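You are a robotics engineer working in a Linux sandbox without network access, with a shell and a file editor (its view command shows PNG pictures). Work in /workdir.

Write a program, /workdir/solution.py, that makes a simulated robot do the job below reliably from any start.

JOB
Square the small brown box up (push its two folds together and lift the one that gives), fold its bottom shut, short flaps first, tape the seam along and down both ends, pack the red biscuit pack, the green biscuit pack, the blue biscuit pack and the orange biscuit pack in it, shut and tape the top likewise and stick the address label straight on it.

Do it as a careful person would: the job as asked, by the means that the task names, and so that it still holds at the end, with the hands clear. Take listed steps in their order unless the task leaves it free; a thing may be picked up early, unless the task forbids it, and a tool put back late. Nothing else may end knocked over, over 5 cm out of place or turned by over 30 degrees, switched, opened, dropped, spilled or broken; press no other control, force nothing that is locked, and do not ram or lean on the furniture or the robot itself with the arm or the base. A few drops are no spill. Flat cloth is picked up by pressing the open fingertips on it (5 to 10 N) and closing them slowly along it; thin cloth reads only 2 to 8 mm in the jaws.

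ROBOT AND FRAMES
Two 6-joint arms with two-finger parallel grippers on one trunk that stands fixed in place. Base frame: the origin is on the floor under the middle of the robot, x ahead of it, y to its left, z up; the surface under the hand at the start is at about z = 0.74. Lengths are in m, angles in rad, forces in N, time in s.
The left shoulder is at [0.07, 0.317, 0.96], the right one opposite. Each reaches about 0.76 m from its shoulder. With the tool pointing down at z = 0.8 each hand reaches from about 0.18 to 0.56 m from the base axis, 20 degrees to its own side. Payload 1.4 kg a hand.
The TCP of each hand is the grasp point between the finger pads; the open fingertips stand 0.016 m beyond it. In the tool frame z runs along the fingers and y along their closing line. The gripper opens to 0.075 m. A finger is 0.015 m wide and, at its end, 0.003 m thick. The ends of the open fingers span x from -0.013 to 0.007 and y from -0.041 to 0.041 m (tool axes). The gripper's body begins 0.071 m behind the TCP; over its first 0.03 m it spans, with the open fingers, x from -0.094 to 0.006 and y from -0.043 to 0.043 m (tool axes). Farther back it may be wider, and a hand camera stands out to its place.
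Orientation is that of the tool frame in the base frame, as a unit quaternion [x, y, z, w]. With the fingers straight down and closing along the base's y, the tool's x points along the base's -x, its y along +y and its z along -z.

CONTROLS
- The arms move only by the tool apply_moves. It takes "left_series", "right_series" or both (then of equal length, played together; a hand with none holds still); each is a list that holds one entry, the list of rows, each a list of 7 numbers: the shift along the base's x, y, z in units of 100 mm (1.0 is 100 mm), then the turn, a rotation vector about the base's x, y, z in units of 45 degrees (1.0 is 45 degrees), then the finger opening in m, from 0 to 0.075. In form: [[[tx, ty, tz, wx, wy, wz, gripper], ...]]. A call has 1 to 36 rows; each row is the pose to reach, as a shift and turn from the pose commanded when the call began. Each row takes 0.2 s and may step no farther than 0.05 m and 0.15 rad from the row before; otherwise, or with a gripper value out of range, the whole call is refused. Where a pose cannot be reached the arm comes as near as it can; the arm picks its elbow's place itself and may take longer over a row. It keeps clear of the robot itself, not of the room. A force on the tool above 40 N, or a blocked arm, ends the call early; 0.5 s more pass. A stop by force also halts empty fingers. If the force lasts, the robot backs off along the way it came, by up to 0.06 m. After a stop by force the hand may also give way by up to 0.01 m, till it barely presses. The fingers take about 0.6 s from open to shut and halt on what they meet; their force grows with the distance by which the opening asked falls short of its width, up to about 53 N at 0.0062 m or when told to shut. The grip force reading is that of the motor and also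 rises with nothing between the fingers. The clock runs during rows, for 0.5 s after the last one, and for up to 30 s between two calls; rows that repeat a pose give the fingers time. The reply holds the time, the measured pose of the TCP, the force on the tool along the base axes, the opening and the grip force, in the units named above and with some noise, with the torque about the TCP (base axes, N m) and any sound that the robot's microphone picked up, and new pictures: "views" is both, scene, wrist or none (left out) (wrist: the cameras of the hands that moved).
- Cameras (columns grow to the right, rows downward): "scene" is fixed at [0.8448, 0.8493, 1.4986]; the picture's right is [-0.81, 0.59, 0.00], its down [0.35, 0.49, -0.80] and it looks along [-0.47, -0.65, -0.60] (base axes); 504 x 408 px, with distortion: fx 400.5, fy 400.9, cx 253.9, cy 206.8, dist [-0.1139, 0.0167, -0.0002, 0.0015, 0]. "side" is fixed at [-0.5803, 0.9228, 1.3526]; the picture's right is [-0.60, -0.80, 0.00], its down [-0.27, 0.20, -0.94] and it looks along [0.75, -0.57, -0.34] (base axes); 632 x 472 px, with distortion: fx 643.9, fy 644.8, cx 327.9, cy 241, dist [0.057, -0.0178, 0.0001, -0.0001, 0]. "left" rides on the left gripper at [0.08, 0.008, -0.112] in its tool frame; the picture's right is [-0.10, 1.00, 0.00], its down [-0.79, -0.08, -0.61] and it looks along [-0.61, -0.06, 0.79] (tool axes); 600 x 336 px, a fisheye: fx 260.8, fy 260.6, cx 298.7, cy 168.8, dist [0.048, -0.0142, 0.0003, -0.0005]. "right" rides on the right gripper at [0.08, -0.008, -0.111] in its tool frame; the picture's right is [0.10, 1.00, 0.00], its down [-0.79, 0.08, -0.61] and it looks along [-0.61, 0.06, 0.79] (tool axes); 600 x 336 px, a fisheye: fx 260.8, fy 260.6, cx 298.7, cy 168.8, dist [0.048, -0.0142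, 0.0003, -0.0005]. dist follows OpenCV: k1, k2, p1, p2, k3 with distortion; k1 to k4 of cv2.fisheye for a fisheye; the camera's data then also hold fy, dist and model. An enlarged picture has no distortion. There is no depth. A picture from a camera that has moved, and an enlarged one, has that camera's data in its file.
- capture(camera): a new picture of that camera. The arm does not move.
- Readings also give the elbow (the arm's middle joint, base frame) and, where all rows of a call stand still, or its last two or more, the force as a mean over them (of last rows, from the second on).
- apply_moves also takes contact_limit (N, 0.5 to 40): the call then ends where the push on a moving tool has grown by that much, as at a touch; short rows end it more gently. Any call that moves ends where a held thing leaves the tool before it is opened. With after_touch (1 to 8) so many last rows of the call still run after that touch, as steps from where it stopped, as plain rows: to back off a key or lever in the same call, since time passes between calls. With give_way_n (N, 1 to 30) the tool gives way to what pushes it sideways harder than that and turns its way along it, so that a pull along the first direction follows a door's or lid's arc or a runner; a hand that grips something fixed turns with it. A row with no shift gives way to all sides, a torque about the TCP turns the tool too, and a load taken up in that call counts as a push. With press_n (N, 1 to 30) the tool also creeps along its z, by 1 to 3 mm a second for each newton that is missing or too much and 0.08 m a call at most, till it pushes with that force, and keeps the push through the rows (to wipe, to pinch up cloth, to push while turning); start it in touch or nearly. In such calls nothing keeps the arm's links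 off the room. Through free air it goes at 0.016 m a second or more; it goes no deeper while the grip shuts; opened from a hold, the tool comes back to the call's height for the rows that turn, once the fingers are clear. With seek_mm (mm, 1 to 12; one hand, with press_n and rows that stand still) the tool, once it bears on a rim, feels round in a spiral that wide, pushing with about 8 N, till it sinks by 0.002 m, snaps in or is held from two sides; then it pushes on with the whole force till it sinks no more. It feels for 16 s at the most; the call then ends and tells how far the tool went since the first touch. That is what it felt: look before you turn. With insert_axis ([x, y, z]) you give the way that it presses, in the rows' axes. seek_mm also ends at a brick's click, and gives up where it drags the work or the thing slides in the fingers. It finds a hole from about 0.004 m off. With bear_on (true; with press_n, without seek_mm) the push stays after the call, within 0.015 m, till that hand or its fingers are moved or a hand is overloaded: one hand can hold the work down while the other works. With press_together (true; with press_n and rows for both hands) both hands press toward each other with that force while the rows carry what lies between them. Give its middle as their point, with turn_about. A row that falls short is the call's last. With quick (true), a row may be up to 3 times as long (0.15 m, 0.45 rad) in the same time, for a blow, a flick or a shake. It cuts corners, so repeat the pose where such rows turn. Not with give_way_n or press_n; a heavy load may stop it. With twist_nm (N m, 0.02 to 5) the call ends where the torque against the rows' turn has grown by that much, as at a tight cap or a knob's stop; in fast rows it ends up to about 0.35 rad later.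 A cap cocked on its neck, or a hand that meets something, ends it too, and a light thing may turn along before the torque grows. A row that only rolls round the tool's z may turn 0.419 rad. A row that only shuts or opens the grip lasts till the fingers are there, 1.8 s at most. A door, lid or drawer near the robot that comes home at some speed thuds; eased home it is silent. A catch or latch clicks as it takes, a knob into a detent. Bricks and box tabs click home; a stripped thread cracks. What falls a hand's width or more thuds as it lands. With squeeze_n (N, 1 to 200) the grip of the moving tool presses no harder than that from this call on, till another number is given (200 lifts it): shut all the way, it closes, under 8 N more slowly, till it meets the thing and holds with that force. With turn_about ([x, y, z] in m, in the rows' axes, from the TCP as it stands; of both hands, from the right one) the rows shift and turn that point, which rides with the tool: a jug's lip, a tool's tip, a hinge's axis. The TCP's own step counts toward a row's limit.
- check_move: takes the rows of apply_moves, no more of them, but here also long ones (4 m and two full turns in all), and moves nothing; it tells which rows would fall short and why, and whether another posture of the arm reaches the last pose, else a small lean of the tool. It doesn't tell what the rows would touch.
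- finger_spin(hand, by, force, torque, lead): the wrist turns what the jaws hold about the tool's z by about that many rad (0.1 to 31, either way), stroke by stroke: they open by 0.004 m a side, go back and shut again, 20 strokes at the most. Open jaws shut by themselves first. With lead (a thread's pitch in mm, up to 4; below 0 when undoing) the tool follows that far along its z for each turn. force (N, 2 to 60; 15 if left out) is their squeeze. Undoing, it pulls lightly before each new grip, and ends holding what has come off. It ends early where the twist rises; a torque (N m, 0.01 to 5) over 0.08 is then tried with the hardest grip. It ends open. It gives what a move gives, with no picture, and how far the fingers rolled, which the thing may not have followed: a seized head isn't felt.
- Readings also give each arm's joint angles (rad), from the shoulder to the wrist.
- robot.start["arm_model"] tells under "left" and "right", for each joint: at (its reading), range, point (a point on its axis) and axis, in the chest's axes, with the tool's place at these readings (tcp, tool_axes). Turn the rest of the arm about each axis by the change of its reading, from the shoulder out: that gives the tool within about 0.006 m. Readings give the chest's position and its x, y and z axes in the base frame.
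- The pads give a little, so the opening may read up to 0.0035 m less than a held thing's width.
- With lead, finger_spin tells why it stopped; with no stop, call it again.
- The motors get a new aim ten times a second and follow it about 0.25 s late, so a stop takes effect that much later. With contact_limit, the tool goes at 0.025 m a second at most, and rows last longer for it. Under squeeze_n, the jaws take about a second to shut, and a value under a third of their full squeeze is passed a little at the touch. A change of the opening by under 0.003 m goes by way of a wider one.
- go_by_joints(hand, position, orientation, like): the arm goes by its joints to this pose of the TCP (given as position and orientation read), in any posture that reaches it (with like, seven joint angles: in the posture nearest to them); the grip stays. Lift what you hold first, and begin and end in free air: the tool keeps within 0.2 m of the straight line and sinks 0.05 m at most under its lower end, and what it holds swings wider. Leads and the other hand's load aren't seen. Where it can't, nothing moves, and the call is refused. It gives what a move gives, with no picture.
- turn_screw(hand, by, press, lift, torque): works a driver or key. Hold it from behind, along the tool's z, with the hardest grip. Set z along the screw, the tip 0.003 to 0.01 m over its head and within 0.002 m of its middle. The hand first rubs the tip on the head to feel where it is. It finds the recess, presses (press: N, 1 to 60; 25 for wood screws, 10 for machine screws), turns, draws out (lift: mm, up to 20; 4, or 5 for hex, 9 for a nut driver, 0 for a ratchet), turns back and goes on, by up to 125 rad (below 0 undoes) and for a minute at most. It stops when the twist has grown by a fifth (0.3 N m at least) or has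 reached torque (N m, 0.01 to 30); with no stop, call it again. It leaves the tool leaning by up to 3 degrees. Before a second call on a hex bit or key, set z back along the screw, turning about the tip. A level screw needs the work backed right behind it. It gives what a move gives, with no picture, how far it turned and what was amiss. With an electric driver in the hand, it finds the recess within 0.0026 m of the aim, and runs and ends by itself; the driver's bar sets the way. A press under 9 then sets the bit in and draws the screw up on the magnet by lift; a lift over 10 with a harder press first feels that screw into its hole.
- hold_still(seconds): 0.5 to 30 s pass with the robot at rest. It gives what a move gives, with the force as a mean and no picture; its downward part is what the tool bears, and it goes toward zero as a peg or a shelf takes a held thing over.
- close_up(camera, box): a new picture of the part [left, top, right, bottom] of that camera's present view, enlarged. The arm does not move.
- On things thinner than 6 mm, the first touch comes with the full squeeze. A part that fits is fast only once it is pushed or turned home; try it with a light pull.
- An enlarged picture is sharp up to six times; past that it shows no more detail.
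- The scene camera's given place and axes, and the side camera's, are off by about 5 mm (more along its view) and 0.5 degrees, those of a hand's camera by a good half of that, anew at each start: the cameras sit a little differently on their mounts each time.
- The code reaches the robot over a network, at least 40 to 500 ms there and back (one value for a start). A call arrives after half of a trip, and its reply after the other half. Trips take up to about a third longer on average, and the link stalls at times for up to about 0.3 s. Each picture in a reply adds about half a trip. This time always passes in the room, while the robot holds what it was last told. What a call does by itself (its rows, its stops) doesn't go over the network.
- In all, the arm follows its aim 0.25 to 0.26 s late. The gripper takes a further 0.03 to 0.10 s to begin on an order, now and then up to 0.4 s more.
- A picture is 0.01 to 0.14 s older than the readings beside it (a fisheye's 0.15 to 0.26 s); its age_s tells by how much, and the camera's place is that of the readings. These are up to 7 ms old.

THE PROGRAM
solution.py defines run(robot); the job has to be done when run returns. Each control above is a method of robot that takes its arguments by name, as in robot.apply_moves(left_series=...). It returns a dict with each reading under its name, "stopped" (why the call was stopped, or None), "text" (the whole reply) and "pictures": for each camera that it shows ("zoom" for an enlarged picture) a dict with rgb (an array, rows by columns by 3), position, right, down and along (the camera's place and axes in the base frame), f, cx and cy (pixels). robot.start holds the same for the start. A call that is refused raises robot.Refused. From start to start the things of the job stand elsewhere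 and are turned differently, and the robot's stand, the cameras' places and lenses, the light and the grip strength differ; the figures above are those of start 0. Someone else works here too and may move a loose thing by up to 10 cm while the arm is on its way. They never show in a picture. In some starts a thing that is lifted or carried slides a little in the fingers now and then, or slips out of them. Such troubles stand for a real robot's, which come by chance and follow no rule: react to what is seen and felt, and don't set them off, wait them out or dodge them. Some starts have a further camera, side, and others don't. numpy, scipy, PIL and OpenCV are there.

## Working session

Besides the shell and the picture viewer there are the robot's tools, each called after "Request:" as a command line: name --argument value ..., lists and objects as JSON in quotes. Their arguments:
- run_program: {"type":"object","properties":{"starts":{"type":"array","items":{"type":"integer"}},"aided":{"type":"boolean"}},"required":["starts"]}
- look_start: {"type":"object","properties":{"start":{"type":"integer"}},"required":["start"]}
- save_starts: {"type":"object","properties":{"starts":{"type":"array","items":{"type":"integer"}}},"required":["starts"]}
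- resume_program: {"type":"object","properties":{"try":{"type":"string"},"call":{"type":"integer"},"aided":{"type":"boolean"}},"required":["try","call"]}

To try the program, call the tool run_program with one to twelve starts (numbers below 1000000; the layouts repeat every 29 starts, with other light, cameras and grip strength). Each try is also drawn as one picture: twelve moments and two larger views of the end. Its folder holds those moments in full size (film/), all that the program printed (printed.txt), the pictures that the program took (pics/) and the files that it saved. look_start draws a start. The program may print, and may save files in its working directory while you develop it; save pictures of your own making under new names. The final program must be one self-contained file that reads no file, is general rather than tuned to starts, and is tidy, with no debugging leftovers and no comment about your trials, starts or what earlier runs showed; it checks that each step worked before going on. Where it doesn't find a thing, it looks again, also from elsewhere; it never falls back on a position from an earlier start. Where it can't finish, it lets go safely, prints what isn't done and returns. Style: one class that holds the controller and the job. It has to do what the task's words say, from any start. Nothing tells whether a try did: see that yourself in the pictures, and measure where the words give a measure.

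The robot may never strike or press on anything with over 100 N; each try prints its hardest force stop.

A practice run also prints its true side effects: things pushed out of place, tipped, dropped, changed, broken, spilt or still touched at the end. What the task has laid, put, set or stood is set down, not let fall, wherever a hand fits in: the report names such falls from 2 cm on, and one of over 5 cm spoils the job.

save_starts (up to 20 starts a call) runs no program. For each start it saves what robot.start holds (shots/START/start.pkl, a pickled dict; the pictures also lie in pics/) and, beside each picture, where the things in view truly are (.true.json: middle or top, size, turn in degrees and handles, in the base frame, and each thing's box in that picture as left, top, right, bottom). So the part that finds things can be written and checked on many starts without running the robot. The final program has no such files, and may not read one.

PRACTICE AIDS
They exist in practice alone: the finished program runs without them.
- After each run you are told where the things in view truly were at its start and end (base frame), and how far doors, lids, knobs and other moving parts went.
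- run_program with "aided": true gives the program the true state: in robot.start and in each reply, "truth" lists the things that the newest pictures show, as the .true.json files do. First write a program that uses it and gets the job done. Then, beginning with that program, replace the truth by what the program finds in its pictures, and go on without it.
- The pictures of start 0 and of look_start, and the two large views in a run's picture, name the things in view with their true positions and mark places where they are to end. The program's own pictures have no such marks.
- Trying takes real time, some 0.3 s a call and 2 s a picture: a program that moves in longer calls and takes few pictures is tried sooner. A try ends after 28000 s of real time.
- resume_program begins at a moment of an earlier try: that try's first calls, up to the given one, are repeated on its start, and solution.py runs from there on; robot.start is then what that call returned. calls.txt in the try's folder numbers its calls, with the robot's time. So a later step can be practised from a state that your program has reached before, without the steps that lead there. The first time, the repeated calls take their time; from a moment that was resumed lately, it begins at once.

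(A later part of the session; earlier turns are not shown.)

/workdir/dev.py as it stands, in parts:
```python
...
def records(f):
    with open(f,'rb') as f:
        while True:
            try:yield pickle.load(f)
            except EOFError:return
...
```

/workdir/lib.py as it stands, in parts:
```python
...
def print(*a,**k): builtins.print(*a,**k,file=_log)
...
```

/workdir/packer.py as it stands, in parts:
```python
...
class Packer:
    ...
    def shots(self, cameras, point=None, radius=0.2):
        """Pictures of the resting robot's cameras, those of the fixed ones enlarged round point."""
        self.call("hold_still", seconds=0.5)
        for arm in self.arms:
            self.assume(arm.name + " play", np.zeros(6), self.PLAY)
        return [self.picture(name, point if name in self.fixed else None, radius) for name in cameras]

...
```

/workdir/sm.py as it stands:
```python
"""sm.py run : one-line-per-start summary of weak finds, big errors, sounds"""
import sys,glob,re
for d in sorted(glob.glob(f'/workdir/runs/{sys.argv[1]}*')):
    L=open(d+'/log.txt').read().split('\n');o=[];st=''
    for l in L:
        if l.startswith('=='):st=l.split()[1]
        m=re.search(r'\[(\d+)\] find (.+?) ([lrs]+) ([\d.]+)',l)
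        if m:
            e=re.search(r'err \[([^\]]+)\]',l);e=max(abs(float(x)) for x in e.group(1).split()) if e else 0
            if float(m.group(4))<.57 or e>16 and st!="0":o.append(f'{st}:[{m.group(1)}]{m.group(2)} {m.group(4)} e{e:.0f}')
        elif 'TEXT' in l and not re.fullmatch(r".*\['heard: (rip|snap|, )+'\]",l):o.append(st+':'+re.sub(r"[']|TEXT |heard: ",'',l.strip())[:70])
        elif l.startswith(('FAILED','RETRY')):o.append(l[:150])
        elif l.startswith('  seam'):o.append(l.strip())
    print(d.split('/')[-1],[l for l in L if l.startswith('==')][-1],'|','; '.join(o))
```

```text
truly, parts that move: small brown box right bottom flap turns from 90 (shut) to 0 (open) degrees: -0 at the start, -0 to 117.1 on the way, 89.7 at the end; small brown box back bottom flap turns from 90 (shut) to 0 (open) degrees: 0 at the start, -1.8 to 90.3 on the way, 90 at the end; small brown box back wall turns from 90 (shut) to 0 (open) degrees: 178 at the start, 45 to 178 on the way, 90.4 at the end; small brown box right top flap turns from 90 (shut) to 0 (open) degrees: -0 at the start, -0 to 115.2 on the way, 89.9 at the end; small brown box left bottom flap turns from 90 (shut) to 0 (open) degrees: 0 at the start, 0 to 117.9 on the way, 89.7 at the end; small brown box front bottom flap turns from 90 (shut) to 0 (open) degrees: 0 at the start, -0.3 to 90.3 on the way, 90 at the end; small brown box left wall turns from 90 (shut) to 0 (open) degrees: 2 at the start, 2 to 135 on the way, 89.6 at the end; small brown box left top flap turns from 90 (shut) to 0 (open) degrees: 0 at the start, 0 to 115 on the way, 89.9 at the end

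start 35: the program ran to its end; ended at 1259 s after 692 calls; force stops 0; side effects: none; picture: runs/069_start35/film.png
truly, at the start (base frame, m): small brown box middle [0.507, 0.176, 0.742], turned -73.0 degrees; red biscuit pack middle [0.533, 0.61, 0.767], turned -66.0 degrees; small brown box inside top [0.467, 0.164, 0.818], turned -73.0 degrees; green biscuit pack middle [0.449, 0.564, 0.767], turned -63.0 degrees; blue biscuit pack middle [0.602, 0.483, 0.767], turned -60.0 degrees; orange biscuit pack middle [0.517, 0.437, 0.767], turned -57.0 degrees; address label middle [0.535, -0.385, 0.823], turned -88.0 degrees; small brown box back bottom flap middle [0.469, 0.007, 0.751], turned to 0.0 degrees (shut 90.0, open 0.0); small brown box right bottom flap middle [0.483, -0.025, 0.744], turned to -0.0 degrees (shut 90.0, open 0.0); small brown box front bottom flap middle [0.425, 0.151, 0.742], turned to 0.0 degrees (shut 90.0, open 0.0); small brown box left bottom flap middle [0.418, 0.185, 0.748], turned to 0.0 degrees (shut 90.0, open 0.0); small brown box back wall middle [0.551, 0.033, 0.751], turned to 178.0 degrees (shut 90.0, open 0.0); red tape gun middle [0.482, -0.224, 0.777], turned 7.0 degrees; small brown box left wall middle [0.497, 0.209, 0.748], turned to 2.0 degrees (shut 90.0, open 0.0); pack board middle [0.525, 0.523, 0.744], turned -152.0 degrees; small brown box back top flap middle [0.634, 0.058, 0.751], turned to 0.0 degrees (shut 90.0, open 0.0)
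truly, at the end (base frame, m): small brown box middle [0.449, 0.102, 0.79], turned -6.0 degrees; red biscuit pack middle [0.391, 0.072, 0.766], turned -2.0 degrees; small brown box inside top [0.441, 0.026, 0.748], turned -6.0 degrees; green biscuit pack middle [0.501, 0.063, 0.766], turned -10.0 degrees; blue biscuit pack middle [0.385, 0.011, 0.766], turned 173.0 degrees; orange biscuit pack middle [0.491, -0.001, 0.766], turned -4.0 degrees; address label middle [0.443, -0.002, 0.84], turned -97.0 degrees; small brown box left top flap middle [0.37, 0.034, 0.834], turned to 89.9 degrees (shut 90.0, open 0.0); small brown box front top flap middle [0.445, 0.064, 0.838], turned to 90.2 degrees (shut 90.0, open 0.0); small brown box left wall middle [0.332, 0.037, 0.79], turned to 88.4 degrees (shut 90.0, open 0.0); red tape gun middle [0.479, -0.227, 0.777], turned 6.0 degrees; tape board middle [0.487, -0.307, 0.744], turned -88.0 degrees; small brown box back wall middle [0.437, -0.051, 0.79], turned to 91.6 degrees (shut 90.0, open 0.0); small brown box back top flap middle [0.441, -0.013, 0.838], turned to 90.0 degrees (shut 90.0, open 0.0); small brown box left bottom flap middle [0.37, 0.034, 0.745], turned to 89.7 degrees (shut 90.0, open 0.0); small brown box front bottom flap middle [0.445, 0.064, 0.742], turned to 90.0 degrees (shut 90.0, open 0.0)
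truly, parts that move: small brown box back bottom flap turns from 90 (shut) to 0 (open) degrees: 0 at the start, -1.5 to 90.3 on the way, 90 at the end; small brown box right bottom flap turns from 90 (shut) to 0 (open) degrees: -0 at the start, -0 to 119.4 on the way, 89.7 at the end; small brown box front bottom flap turns from 90 (shut) to 0 (open) degrees: 0 at the start, -0.2 to 90.3 on the way, 90 at the end; small brown box left bottom flap turns from 90 (shut) to 0 (open) degrees: 0 at the start, 0 to 116.1 on the way, 89.7 at the end; small brown box back wall turns from 90 (shut) to 0 (open) degrees: 178 at the start, 45 to 178 on the way, 91.6 at the end; small brown box left wall turns from 90 (shut) to 0 (open) degrees: 2 at the start, 2 to 135 on the way, 88.4 at the end; small brown box back top flap turns from 90 (shut) to 0 (open) degrees: 0 at the start, -1.1 to 90.3 on the way, 90 at the end; small brown box front top flap turns from 90 (shut) to 0 (open) degrees: 0 at the start, -2.5 to 90.3 on the way, 90.2 at the end

start 36: the program ran to its end; ended at 1033 s after 611 calls; force stops 0; side effects: none; picture: runs/069_start36/film.png
truly, at the start (base frame, m): small brown box middle [0.491, 0.137, 0.742], turned -119.0 degrees; red biscuit pack middle [0.379, 0.447, 0.767], turned 50.0 degrees; small brown box inside top [0.454, 0.157, 0.818], turned -119.0 degrees; green biscuit pack middle [0.457, 0.39, 0.767], turned 53.0 degrees; blue biscuit pack middle [0.464, 0.563, 0.767], turned 56.0 degrees; orange biscuit pack middle [0.541, 0.507, 0.767], turned 59.0 degrees; address label middle [0.496, -0.378, 0.823], turned -88.0 degrees; tape board middle [0.449, -0.299, 0.744], turned -88.0 degrees; label feeder middle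 [0.522, -0.377, 0.785], turned -88.0 degrees; red tape gun middle [0.445, -0.217, 0.777], turned 7.0 degrees; pack board middle [0.46, 0.477, 0.744], turned -36.0 degrees; small brown box right top flap middle [0.472, -0.065, 0.744], turned to -0.0 degrees (shut 90.0, open 0.0); small brown box right wall middle [0.4, -0.025, 0.744], turned to 2.0 degrees (shut 90.0, open 0.0); small brown box back top flap middle [0.493, -0.036, 0.751], turned to 0.0 degrees (shut 90.0, open 0.0); small brown box right bottom flap middle [0.329, 0.016, 0.744], turned to -0.0 degrees (shut 90.0, open 0.0); small brown box back wall middle [0.418, 0.006, 0.751], turned to 178.0 degrees (shut 90.0, open 0.0)
truly, at the end (base frame, m): small brown box middle [0.451, 0.116, 0.79], turned -4.0 degrees; red biscuit pack middle [0.393, 0.082, 0.766], turned 0.0 degrees; small brown box inside top [0.445, 0.039, 0.748], turned -4.0 degrees; green biscuit pack middle [0.502, 0.077, 0.766], turned -9.0 degrees; blue biscuit pack middle [0.39, 0.021, 0.766], turned -5.0 degrees; orange biscuit pack middle [0.495, 0.012, 0.766], turned -3.0 degrees; address label middle [0.446, 0.012, 0.84], turned -94.0 degrees; red tape gun middle [0.443, -0.219, 0.777], turned 7.0 degrees; small brown box left top flap middle [0.373, 0.045, 0.834], turned to 89.9 degrees (shut 90.0, open 0.0); small brown box front top flap middle [0.448, 0.078, 0.838], turned to 90.2 degrees (shut 90.0, open 0.0); tape board middle [0.45, -0.3, 0.744], turned -88.0 degrees; small brown box left wall middle [0.335, 0.048, 0.79], turned to 88.9 degrees (shut 90.0, open 0.0); small brown box back wall middle [0.442, -0.037, 0.79], turned to 91.1 degrees (shut 90.0, open 0.0); small brown box back top flap middle [0.445, 0.001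, 0.838], turned to 89.9 degrees (shut 90.0, open 0.0); label feeder middle [0.524, -0.377, 0.785], turned -88.0 degrees; small brown box left bottom flap middle [0.373, 0.045, 0.745], turned to 89.7 degrees (shut 90.0, open 0.0)
truly, parts that move: small brown box right top flap turns from 90 (shut) to 0 (open) degrees: -0 at the start, -0.3 to 114.9 on the way, 89.9 at the end; small brown box right wall turns from 90 (shut) to 0 (open) degrees: 2 at the start, 2 to 135 on the way, 88.9 at the end; small brown box back top flap turns from 90 (shut) to 0 (open) degrees: 0 at the start, -1.9 to 90.3 on the way, 89.9 at the end; small brown box right bottom flap turns from 90 (shut) to 0 (open) degrees: -0 at the start, -0 to 116.4 on the way, 89.7 at the end; small brown box back wall turns from 90 (shut) to 0 (open) degrees: 178 at the start, 45 to 178 on the way, 91.1 at the end; small brown box left bottom flap turns from 90 (shut) to 0 (open) degrees: 0 at the start, 0 to 118.2 on the way, 89.7 at the end; small brown box front bottom flap turns from 90 (shut) to 0 (open) degrees: 0 at the start, -0.3 to 90.3 on the way, 90 at the end; small brown box left wall turns from 90 (shut) to 0 (open) degrees: 2 at the start, 2 to 135 on the way, 88.9 at the end

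start 37: the program ran to its end; ended at 1098 s after 606 calls; force stops 0; side effects: none; picture: runs/069_start37/film.png
truly, at the start (base frame, m): small brown box middle [0.526, 0.083, 0.742], turned -96.0 degrees; red biscuit pack middle [0.442, 0.579, 0.767], turned -62.0 degrees; small brown box inside top [0.484, 0.088, 0.818], turned -96.0 degrees; green biscuit pack middle [0.361, 0.528, 0.767], turned -59.0 degrees; blue biscuit pack middle [0.52, 0.458, 0.767], turned -56.0 degrees; orange biscuit pack middle [0.439, 0.406, 0.767], turned -53.0 degrees; address label middle [0.523, -0.432, 0.823], turned -89.0 degrees; tape board middle [0.477, -0.353, 0.744], turned -89.0 degrees; red tape gun middle [0.475, -0.271, 0.777], turned 6.0 degrees; label feeder middle [0.549, -0.432, 0.785], turned -89.0 degrees; pack board middle [0.44, 0.493, 0.744], turned -147.0 degrees; small brown box right bottom flap middle [0.424, -0.092, 0.744], turned to -0.0 degrees (shut 90.0, open 0.0); small brown box back bottom flap middle [0.424, -0.056, 0.751], turned to 0.0 degrees (shut 90.0, open 0.0); small brown box right wall middle [0.506, -0.101, 0.744], turned to 2.0 degrees (shut 90.0, open 0.0); small brown box back wall middle [0.51, -0.066, 0.751], turned to 178.0 degrees (shut 90.0, open 0.0)
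truly, at the end (base frame, m): small brown box middle [0.439, 0.114, 0.79], turned -5.0 degrees; red biscuit pack middle [0.379, 0.086, 0.766], turned 1.0 degrees; small brown box inside top [0.432, 0.037, 0.748], turned -5.0 degrees; green biscuit pack middle [0.487, 0.077, 0.766], turned -9.0 degrees; blue biscuit pack middle [0.381, 0.024, 0.766], turned -4.0 degrees; orange biscuit pack middle [0.482, 0.015, 0.766], turned -3.0 degrees; address label middle [0.433, 0.013, 0.84], turned -95.0 degrees; small brown box left top flap middle [0.358, 0.044, 0.834], turned to 89.9 degrees (shut 90.0, open 0.0); small brown box front top flap middle [0.435, 0.076, 0.838], turned to 90.2 degrees (shut 90.0, open 0.0); small brown box left wall middle [0.32, 0.048, 0.79], turned to 89.9 degrees (shut 90.0, open 0.0); red tape gun middle [0.472, -0.277, 0.777], turned 6.0 degrees; small brown box back wall middle [0.425, -0.039, 0.79], turned to 90.1 degrees (shut 90.0, open 0.0); small brown box back top flap middle [0.428, -0.001, 0.838], turned to 90.0 degrees (shut 90.0, open 0.0); tape board middle [0.48, -0.355, 0.744], turned -89.0 degrees; small brown box left bottom flap middle [0.358, 0.044, 0.745], turned to 89.7 degrees (shut 90.0, open 0.0); small brown box front bottom flap middle [0.435, 0.076, 0.742], turned to 90.0 degrees (shut 90.0, open 0.0)
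truly, parts that move: small brown box right bottom flap turns from 90 (shut) to 0 (open) degrees: -0 at the start, -0 to 121.1 on the way, 89.7 at the end; small brown box back bottom flap turns from 90 (shut) to 0 (open) degrees: 0 at the start, -1.2 to 90.3 on the way, 90 at the end; small brown box right wall turns from 90 (shut) to 0 (open) degrees: 2 at the start, 2 to 135 on the way, 89.9 at the end; small brown box back wall turns from 90 (shut) to 0 (open) degrees: 178 at the start, 45 to 178 on the way, 90.1 at the end; small brown box left bottom flap turns from 90 (shut) to 0 (open) degrees: 0 at the start, 0 to 120.1 on the way, 89.7 at the end; small brown box front bottom flap turns from 90 (shut) to 0 (open) degrees: 0 at the start, -0.2 to 90.3 on the way, 90 at the end; small brown box left wall turns from 90 (shut) to 0 (open) degrees: 2 at the start, 2 to 135 on the way, 89.9 at the end; small brown box left top flap turns from 90 (shut) to 0 (open) degrees: 0 at the start, 0 to 115.2 on the way, 89.9 at the end

start 38: the program ran to its end; ended at 1299 s after 614 calls; force stops 0; side effects: none; picture: runs/069_start38/film.png
truly, at the start (base frame, m): small brown box middle [0.49, 0.058, 0.742], turned -118.0 degrees; red biscuit pack middle [0.414, 0.339, 0.767], turned 74.0 degrees; small brown box inside top [0.453, 0.078, 0.818], turned -118.0 degrees; green biscuit pack middle [0.508, 0.32, 0.767], turned 77.0 degrees; blue biscuit pack middle [0.442, 0.48, 0.767], turned 80.0 degrees; orange biscuit pack middle [0.536, 0.461, 0.767], turned 83.0 degrees; address label middle [0.551, -0.531, 0.823], turned -88.0 degrees; small brown box back bottom flap middle [0.343, -0.033, 0.751], turned to 0.0 degrees (shut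 90.0, open 0.0); small brown box right bottom flap middle [0.33, -0.066, 0.744], turned to -0.0 degrees (shut 90.0, open 0.0); small brown box back wall middle [0.419, -0.074, 0.751], turned to 178.0 degrees (shut 90.0, open 0.0); small brown box front bottom flap middle [0.414, 0.099, 0.742], turned to 0.0 degrees (shut 90.0, open 0.0); small brown box left bottom flap middle [0.434, 0.128, 0.748], turned to 0.0 degrees (shut 90.0, open 0.0); small brown box back top flap middle [0.495, -0.115, 0.751], turned to 0.0 degrees (shut 90.0, open 0.0); small brown box left wall middle [0.507, 0.089, 0.748], turned to 2.0 degrees (shut 90.0, open 0.0); pack board middle [0.475, 0.4, 0.744], turned -11.0 degrees; small brown box front top flap middle [0.566, 0.017, 0.742], turned to 0.0 degrees (shut 90.0, open 0.0)
truly, at the end (base frame, m): small brown box middle [0.433, 0.104, 0.79], turned -6.0 degrees; red biscuit pack middle [0.372, 0.073, 0.766], turned 176.0 degrees; small brown box inside top [0.425, 0.028, 0.748], turned -6.0 degrees; green biscuit pack middle [0.482, 0.064, 0.766], turned 172.0 degrees; blue biscuit pack middle [0.365, 0.011, 0.766], turned -6.0 degrees; orange biscuit pack middle [0.47, 0.0, 0.766], turned -5.0 degrees; address label middle [0.427, -0.003, 0.84], turned -98.0 degrees; small brown box left top flap middle [0.352, 0.036, 0.834], turned to 89.9 degrees (shut 90.0, open 0.0); small brown box front top flap middle [0.429, 0.066, 0.838], turned to 90.2 degrees (shut 90.0, open 0.0); small brown box left wall middle [0.314, 0.039, 0.79], turned to 89.4 degrees (shut 90.0, open 0.0); small brown box back wall middle [0.418, -0.049, 0.79], turned to 90.6 degrees (shut 90.0, open 0.0); small brown box back top flap middle [0.422, -0.011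, 0.838], turned to 90.0 degrees (shut 90.0, open 0.0); small brown box left bottom flap middle [0.352, 0.036, 0.745], turned to 89.7 degrees (shut 90.0, open 0.0); red tape gun middle [0.499, -0.372, 0.777], turned 7.0 degrees; pack board middle [0.475, 0.4, 0.744], turned -11.0 degrees; small brown box front bottom flap middle [0.429, 0.066, 0.742], turned to 90.0 degrees (shut 90.0, open 0.0)
truly, parts that move: small brown box back bottom flap turns from 90 (shut) to 0 (open) degrees: 0 at the start, -2.4 to 90.3 on the way, 90 at the end; small brown box right bottom flap turns from 90 (shut) to 0 (open) degrees: -0 at the start, -0 to 116.4 on the way, 89.7 at the end; small brown box back wall turns from 90 (shut) to 0 (open) degrees: 178 at the start, 45 to 178 on the way, 90.6 at the end; small brown box front bottom flap turns from 90 (shut) to 0 (open) degrees: 0 at the start, -1.5 to 90.3 on the way, 90 at the end; small brown box left bottom flap turns from 90 (shut) to 0 (open) degrees: 0 at the start, 0 to 117.7 on the way, 89.7 at the end; small brown box back top flap turns from 90 (shut) to 0 (open) degrees: 0 at the start, -1.7 to 90.3 on the way, 90 at the end; small brown box left wall turns from 90 (shut) to 0 (open) degrees: 2 at the start, 2 to 135 on the way, 89.4 at the end; small brown box front top flap turns from 90 (shut) to 0 (open) degrees: 0 at the start, -2.8 to 90.3 on the way, 90.2 at the end

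start 39: the program ran to its end; ended at 1213 s after 662 calls; force stops 0; side effects: none; picture: runs/069_start39/film.png
truly, at the start (base frame, m): small brown box middle [0.427, 0.123, 0.742], turned -80.0 degrees; red biscuit pack middle [0.376, 0.363, 0.767], turned 69.0 degrees; small brown box inside top [0.385, 0.115, 0.818], turned -80.0 degrees; green biscuit pack middle [0.468, 0.336, 0.767], turned 72.0 degrees; blue biscuit pack middle [0.417, 0.501, 0.767], turned 75.0 degrees; orange biscuit pack middle [0.509, 0.474, 0.767], turned 78.0 degrees; address label middle [0.503, -0.435, 0.823], turned -90.0 degrees; tape board middle [0.457, -0.355, 0.744], turned -90.0 degrees; red tape gun middle [0.456, -0.273, 0.777], turned 5.0 degrees; label feeder middle [0.529, -0.435, 0.785], turned -90.0 degrees; pack board middle [0.443, 0.418, 0.744], turned -16.0 degrees; small brown box right bottom flap middle [0.379, -0.074, 0.744], turned to -0.0 degrees (shut 90.0, open 0.0); small brown box back bottom flap middle [0.368, -0.04, 0.751], turned to 0.0 degrees (shut 90.0, open 0.0); small brown box right wall middle [0.46, -0.06, 0.744], turned to 2.0 degrees (shut 90.0, open 0.0); small brown box back wall middle [0.453, -0.025, 0.751], turned to 178.0 degrees (shut 90.0, open 0.0)
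truly, at the end (base frame, m): small brown box middle [0.448, 0.112, 0.79], turned -7.0 degrees; red biscuit pack middle [0.387, 0.085, 0.767], turned -5.0 degrees; small brown box inside top [0.438, 0.034, 0.751], turned -7.0 degrees; green biscuit pack middle [0.494, 0.075, 0.767], turned 174.0 degrees; blue biscuit pack middle [0.383, 0.024, 0.769], turned -8.0 degrees; orange biscuit pack middle [0.487, 0.011, 0.769], turned -6.0 degrees; address label middle [0.444, 0.011, 0.847], turned -97.0 degrees; small brown box left top flap middle [0.367, 0.047, 0.837], turned to 89.5 degrees (shut 90.0, open 0.0); small brown box front top flap middle [0.443, 0.076, 0.841], turned to 87.0 degrees (shut 90.0, open 0.0); red tape gun middle [0.453, -0.275, 0.777], turned 6.0 degrees; small brown box left wall middle [0.329, 0.049, 0.793], turned to 88.9 degrees (shut 90.0, open 0.0); tape board middle [0.458, -0.356, 0.744], turned -90.0 degrees; small brown box back wall middle [0.432, -0.041, 0.796], turned to 91.1 degrees (shut 90.0, open 0.0); small brown box back top flap middle [0.437, -0.001, 0.845], turned to 86.2 degrees (shut 90.0, open 0.0); pack board middle [0.443, 0.418, 0.744], turned -16.0 degrees; small brown box left bottom flap middle [0.367, 0.044, 0.748], turned to 89.6 degrees (shut 90.0, open 0.0)
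truly, parts that move: small brown box right bottom flap turns from 90 (shut) to 0 (open) degrees: -0 at the start, -0 to 121 on the way, 89.5 at the end; small brown box back bottom flap turns from 90 (shut) to 0 (open) degrees: 0 at the start, -0.8 to 90.3 on the way, 87.8 at the end; small brown box right wall turns from 90 (shut) to 0 (open) degrees: 2 at the start, 2 to 135 on the way, 88.9 at the end; small brown box back wall turns from 90 (shut) to 0 (open) degrees: 178 at the start, 45 to 178 on the way, 91.1 at the end; small brown box left bottom flap turns from 90 (shut) to 0 (open) degrees: 0 at the start, 0 to 114.3 on the way, 89.6 at the end; small brown box left wall turns from 90 (shut) to 0 (open) degrees: 2 at the start, 2 to 135 on the way, 88.9 at the end; small brown box front bottom flap turns from 90 (shut) to 0 (open) degrees: 0 at the start, -0.4 to 90.3 on the way, 87.9 at the end; small brown box left top flap turns from 90 (shut) to 0 (open) degrees: 0 at the start, 0 to 119.5 on the way, 89.5 at the end

start 40: the program ran to its end; ended at 1352 s after 663 calls; force stops 0; side effects: none; picture: runs/069_start40/film.png
truly, at the start (base frame, m): small brown box middle [0.432, 0.034, 0.742], turned -14.0 degrees; red biscuit pack middle [0.504, 0.47, 0.767], turned -106.0 degrees; small brown box inside top [0.422, -0.007, 0.818], turned -14.0 degrees; green biscuit pack middle [0.41, 0.488, 0.767], turned -103.0 degrees; blue biscuit pack middle [0.476, 0.329, 0.767], turned -100.0 degrees; orange biscuit pack middle [0.382, 0.347, 0.767], turned -97.0 degrees; address label middle [0.575, -0.533, 0.823], turned -86.0 degrees; red tape gun middle [0.517, -0.375, 0.777], turned 9.0 degrees; tape board middle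 [0.524, -0.457, 0.744], turned -86.0 degrees; label feeder middle [0.601, -0.531, 0.785], turned -86.0 degrees; pack board middle [0.443, 0.408, 0.744], turned 169.0 degrees; small brown box left bottom flap middle [0.378, -0.038, 0.748], turned to 0.0 degrees (shut 90.0, open 0.0); small brown box front bottom flap middle [0.411, -0.05, 0.742], turned to 0.0 degrees (shut 90.0, open 0.0)
truly, at the end (base frame, m): small brown box middle [0.445, 0.104, 0.79], turned -5.0 degrees; red biscuit pack middle [0.392, 0.073, 0.766], turned -4.0 degrees; small brown box inside top [0.438, 0.027, 0.748], turned -5.0 degrees; green biscuit pack middle [0.497, 0.064, 0.766], turned 170.0 degrees; blue biscuit pack middle [0.381, 0.01, 0.766], turned -6.0 degrees; orange biscuit pack middle [0.488, -0.002, 0.766], turned -4.0 degrees; address label middle [0.443, 0.001, 0.84], turned -95.0 degrees; small brown box left top flap middle [0.366, 0.034, 0.834], turned to 89.9 degrees (shut 90.0, open 0.0); small brown box front top flap middle [0.442, 0.066, 0.838], turned to 90.2 degrees (shut 90.0, open 0.0); small brown box left wall middle [0.328, 0.037, 0.79], turned to 89.2 degrees (shut 90.0, open 0.0); pack board middle [0.443, 0.408, 0.744], turned 169.0 degrees; small brown box back wall middle [0.433, -0.05, 0.79], turned to 90.8 degrees (shut 90.0, open 0.0); small brown box back top flap middle [0.437, -0.011, 0.838], turned to 90.0 degrees (shut 90.0, open 0.0); small brown box left bottom flap middle [0.366, 0.034, 0.745], turned to 89.7 degrees (shut 90.0, open 0.0); small brown box front bottom flap middle [0.442, 0.066, 0.742], turned to 90.0 degrees (shut 90.0, open 0.0); red tape gun middle [0.517, -0.381, 0.777], turned 10.0 degrees
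truly, parts that move: small brown box left bottom flap turns from 90 (shut) to 0 (open) degrees: 0 at the start, 0 to 117.7 on the way, 89.7 at the end; small brown box front bottom flap turns from 90 (shut) to 0 (open) degrees: 0 at the start, -0.3 to 90.3 on the way, 90 at the end; small brown box left top flap turns from 90 (shut) to 0 (open) degrees: 0 at the start, -1.3 to 114.2 on the way, 89.9 at the end; small brown box front top flap turns from 90 (shut) to 0 (open) degrees: 0 at the start, -2.8 to 90.3 on the way, 90.2 at the end; small brown box left wall turns from 90 (shut) to 0 (open) degrees: 2 at the start, 2 to 135 on the way, 89.2 at the end; small brown box back top flap turns from 90 (shut) to 0 (open) degrees: 0 at the start, -1.7 to 90.3 on the way, 90 at the end; small brown box back wall turns from 90 (shut) to 0 (open) degrees: 178 at the start, 45 to 178 on the way, 90.8 at the end; small brown box right top flap turns from 90 (shut) to 0 (open) degrees: -0 at the start, -0 to 114.4 on the way, 89.9 at the end
```

```bash
cd /workdir; python3 sm.py 069 | cut -c1-650
```

```text
069_start29 == end call 614 t=1194 | seam True taped True rrrrrrrrrrrrrs; seam True taped True rrrrrrrrrrrrrs
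069_start30 == end call 586 t=975 | seam True taped True rrrrrrrrrrrrs; seam True taped True rrrrrrrrrrrrrs
069_start31 == end call 624 t=1038 | seam True taped True rrrrrrrrrrs; seam True taped True rrrrrrrrrrrs
069_start32 == 13 shut and tape the top call 399 t=655 | 5:[169]gun 0.56 e2; seam True taped True rrrrrrrrrrrrrs; 13:[454] [thud]; RETRY [454] injected drop fetch_gun:126 fetch_gun:1232 swing:317 go:307; 13:[463]gun 0.00 e0; RETRY [463] cannot find the gun recover:1586 seek_gun:1317; 13:[471]gun 0.00 e0; 13:[475]gun 0.00 e0; 13:[486]gun 0.00 e0; RETRY [486] cannot find the gun fetch_gun:126 fetch_gun:1228 turn_gun:1216 shift_gun:1202; 13:[494]gun 0.00 e202; 13:[498]gun 0.00 e202; 13:[509]gun 0.00 e0; RETRY [509] cannot find the gun fetch_gun:126 fetch_gun:1228 turn_gun:1216 shift_gun:1202; RETRY [509] giving up after four tries seal:1352 atte
069_start33 == end call 619 t=1110 | 5:[172] [thud]; RETRY [172] injected drop fetch_gun:126 fetch_gun:1230 go:307 move:101; 5:[191]gun 0.00 e11; seam True taped True rrrrrrrrrrrrs; seam True taped True rrrrrrrrrrrrs
069_start34 == end call 613 t=1030 | seam True taped True rrrrrrrrrrrrrs; seam True taped True rrrrrrrrrrrrrs
069_start35 == end call 692 t=1259 | 1:[88] [stopped in row 2 (right hand): the arm was blocked (hand on some; RETRY [88] stopped in row 2 (right hand): the arm was blocked (hand on something  square:903 move:83 move:303; 1:[100]box 0.00 e70; seam True taped True rrrrrrrrrrrrrrs; seam True taped True rrrrrrrrrrrrrs; RETRY [644] the fingers met the feeder label:1555 take_label:1523; 16:[655]label 0.00 e387
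069_start36 == end call 611 t=1033 | 3:[107]gun 0.71 e16; 3:[114]gun 0.00 e23; 3:[118]gun 0.00 e21; 3:[125]gun 0.67 e18; 5:[178]gun 0.77 e18; 5:[189]gun 0.72 e18; 5:[194]gun 0.64 e16; 5:[240]gun 0.68 e19; 5:[247]gun 0.70 e17; seam True taped True rrrrrrrrrrrrrs; 13:[465]gun 0.73 e17; 13:[480]gun 0.71 e18; 13:[485]gun 0.70 e17; 13:[535]gun 0.77 e17; seam True taped True rrrrrrrrrrrs; 14:[552]gun 0.74 e17; 14:[559]gun 0.70 e16; 16:[579]feeder 0.89 e20
069_start37 == end call 606 t=1098 | 3:[118]gun 0.00 e12; seam True taped True rrrrrrrrrrrrs; 10:[375] [the left forearm leant on something, up to 5 N]; 10:[376] [the left forearm leant on something, up to 5 N]; seam True taped True rrrrrrrrrrrrrs
069_start38 == end call 614 t=1299 | seam True taped True rrrrrrrrrrrrs; 11:[370]orange 0.00 e75; 11:[374]orange 0.00 e75; seam True taped True rrrrrrrrrrrrs
069_start39 == end call 662 t=1213 | 5:[172] [stopped in row 7 (right hand): the held thing left the tool; th; RETRY [172] stopped in row 7 (right hand): the held thing left the tool; the comma fetch_gun:126 fetch_gun:1230 go:307 move:83; seam True taped True rrrrrrrrrrrrs; 8:[329] [stopped in row 3 (left hand): the held thing left the tool; the; RETRY [329] stopped in row 3 (left hand): the held thing left the tool; the comman pack:1477 go:307 move:83 move:303; 13:[504] [stopped in row 7 (right hand): the held thing left the tool; th; RETRY [504] stopped in row 7 (right hand): the held thing left the tool; the comma fetch_gun:126 fetch_gun:1
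069_start40 == end call 663 t=1351 | seam True taped True rrrrrrrrrrrrrrs; 13:[572]gun 0.00 e1; 13:[576]gun 0.00 e1; seam True taped True rrrrrrrrrrrrrs
```

```bash
cd /workdir; grep -v "heard: rip" runs/069_start39/log.txt | awk '/^== 5/,/^== 6/' | cut -c1-175 | tail -n +8;  grep -v "heard: rip" runs/069_start39/log.txt | awk '/^== 13/,/^== 14/' | cut -c1-175 | tail -n 13
```

```text
  [172] TEXT ['stopped in row 7 (right hand): the held thing left the tool; the commanded pose is now the measured one']
RETRY [172] stopped in row 7 (right hand): the held thing left the tool; the comma fetch_gun:126 fetch_gun:1230 go:307 move:83
  [181] find gun sslr 0.84 34s at [357 -450 779] ypr [69 0 -0]
  -- fetch_gun call 181
  [185] find gun sr 0.74 2s at [356 -452 779] ypr [69 1 -0] | err [-4.7 -10.0 1.8] c [104.0 16.2 -0.9]
  [191] find gun rs 0.68 0s at [352 -453 883] ypr [-0 0 -2] | err [-4.3 -10.5 3.0] c [106.0 16.0 -0.0]
  [196] find gun rs 0.77 0s at [477 -211 1130] ypr [1 0 -0] | err [-8.8 -4.8 4.4] c [98.7 18.2 -5.7]
  -- tape_seam call 196
  [201] find gun lrs 0.70 1s at [599 -80 1153] ypr [-0 -0 -1] | err [-10.3 -5.9 3.9] c [97.9 21.8 -8.1]
  [237] TEXT ['heard: snap']
  [246] find gun rs 0.66 0s at [354 -444 874] ypr [-0 0 -1] | err [-2.5 -10.3 5.0] c [104.7 16.6 -1.1]
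  [253] find gun sr 0.71 2s at [355 -441 777] ypr [69 0 0] | err [-3.1 -9.7 0.1] c [103.5 16.4 0.0]
  [259] find box slr 0.82 1s at [431 20 863] ypr [59 0 0] rack -1 up [89 89 89 89] | err [-5 -8 -1] yaw -0.2 th 89 Bb=87 Fb=86 Ft=1 Lb=90 Lt=1
  seam True taped True rrrrrrrrrrrrs
== 6 lay the box down call 266 t=496
  [513] find gun sslr 0.82 33s at [361 -452 779] ypr [67 0 0]
  -- fetch_gun call 513
  [517] find gun sr 0.74 2s at [360 -453 779] ypr [67 1 0] | err [-3.0 -9.1 1.7] c [102.4 17.6 -0.7]
  [523] find gun rs 0.68 0s at [356 -453 882] ypr [-1 -0 -1] | err [-2.8 -10.2 4.1] c [103.6 18.2 -0.6]
  [528] find gun rs 0.75 0s at [476 -211 1130] ypr [0 0 -0] | err [-8.9 -4.5 3.3] c [97.8 18.8 -5.4]
  -- tape_seam call 528
  [533] find gun lrs 0.71 1s at [611 -70 1085] ypr [0 -0 -0] | err [-8.4 -7.0 4.8] c [97.7 20.2 -6.4]
  [570] TEXT ['heard: snap']
  [579] find gun rs 0.64 0s at [357 -443 875] ypr [-0 0 -1] | err [2.1 -10.1 5.0] c [103.3 19.6 -0.7]
  [586] find gun sr 0.70 2s at [354 -441 777] ypr [69 0 -0] | err [-2.5 -9.5 -0.0] c [103.2 17.1 0.1]
  [592] find box slr 0.76 2s at [442 23 791] ypr [63 1 0] rack 1 up [89 89 89 89] | err [-4 -7 -2] yaw -0.1 th 89 Bt=86 Ft=87 Lb=90 Lt=90
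  seam True taped True rrrrrrrrrrrrs
== 14 put the tape gun back call 599 t=1106
```

```bash
cd /workdir && python3 - <<'E'
import sys;sys.path.insert(0,'/workdir')
from ds import *
run='/workdir/runs/069_start39'
S=[(a['n'],a['name']) for a,T in records(run+'/shots.pkl')]
print([s for s in S if 255<s[0]<300 or s[0]>585])
E
```

```text
[(257, 'scene'), (258, 'left'), (259, 'right'), (262, 'scene'), (263, 'side'), (264, 'left'), (265, 'right'), (272, 'scene'), (273, 'left'), (274, 'right'), (280, 'scene'), (281, 'left'), (282, 'right'), (288, 'scene'), (289, 'left'), (290, 'right'), (293, 'scene'), (294, 'left'), (295, 'right'), (586, 'right'), (590, 'scene'), (591, 'left'), (592, 'right'), (595, 'scene'), (596, 'side'), (597, 'left'), (598, 'right'), (602, 'scene'), (603, 'right'), (609, 'right'), (610, 'scene'), (616, 'scene'), (617, 'right'), (623, 'scene'), (624, 'left'), (625, 'right'), (630, 'right'), (638, 'scene'), (639, 'left'), (645, 'scene'), (646, 'left'), (647, 'right')]
```

```bash
cd /workdir && ls && wc -l src/*.py packer.py
```

```text
__pycache__
body.py
build.sh
cal0.pkl
cal0.py
cal2.pkl
design.pkl
dev.py
ds.py
ed.py
err.pkl
full.sh
hand.py
jfit.py
job.py
kin.py
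l.sh
lay.py
lib.py
mock.py
mont.py
mv.py
old
packer.py
packopt.py
pics
reach.py
reach2.py
refit.py
res.sh
runs
shots
show.py
sm.py
solution.py
src
start0
stroke045.py
t_cal.py
t_cal2.py
t_design.py
t_err.py
t_find.py
t_fing.py
t_gun.py
t_reg.py
t_reg2.py
tr.py
v.sh
vis.py
   329 src/10_base.py
    55 src/20_vision.py
    85 src/25_shapes.py
   130 src/30_fit.py
   154 src/35_find.py
    98 src/40_start.py
   166 src/50_box.py
   142 src/60_flaps.py
   199 src/70_tape.py
   214 src/80_pack.py
    77 src/90_run.py
  1649 packer.py
  3298 total
```

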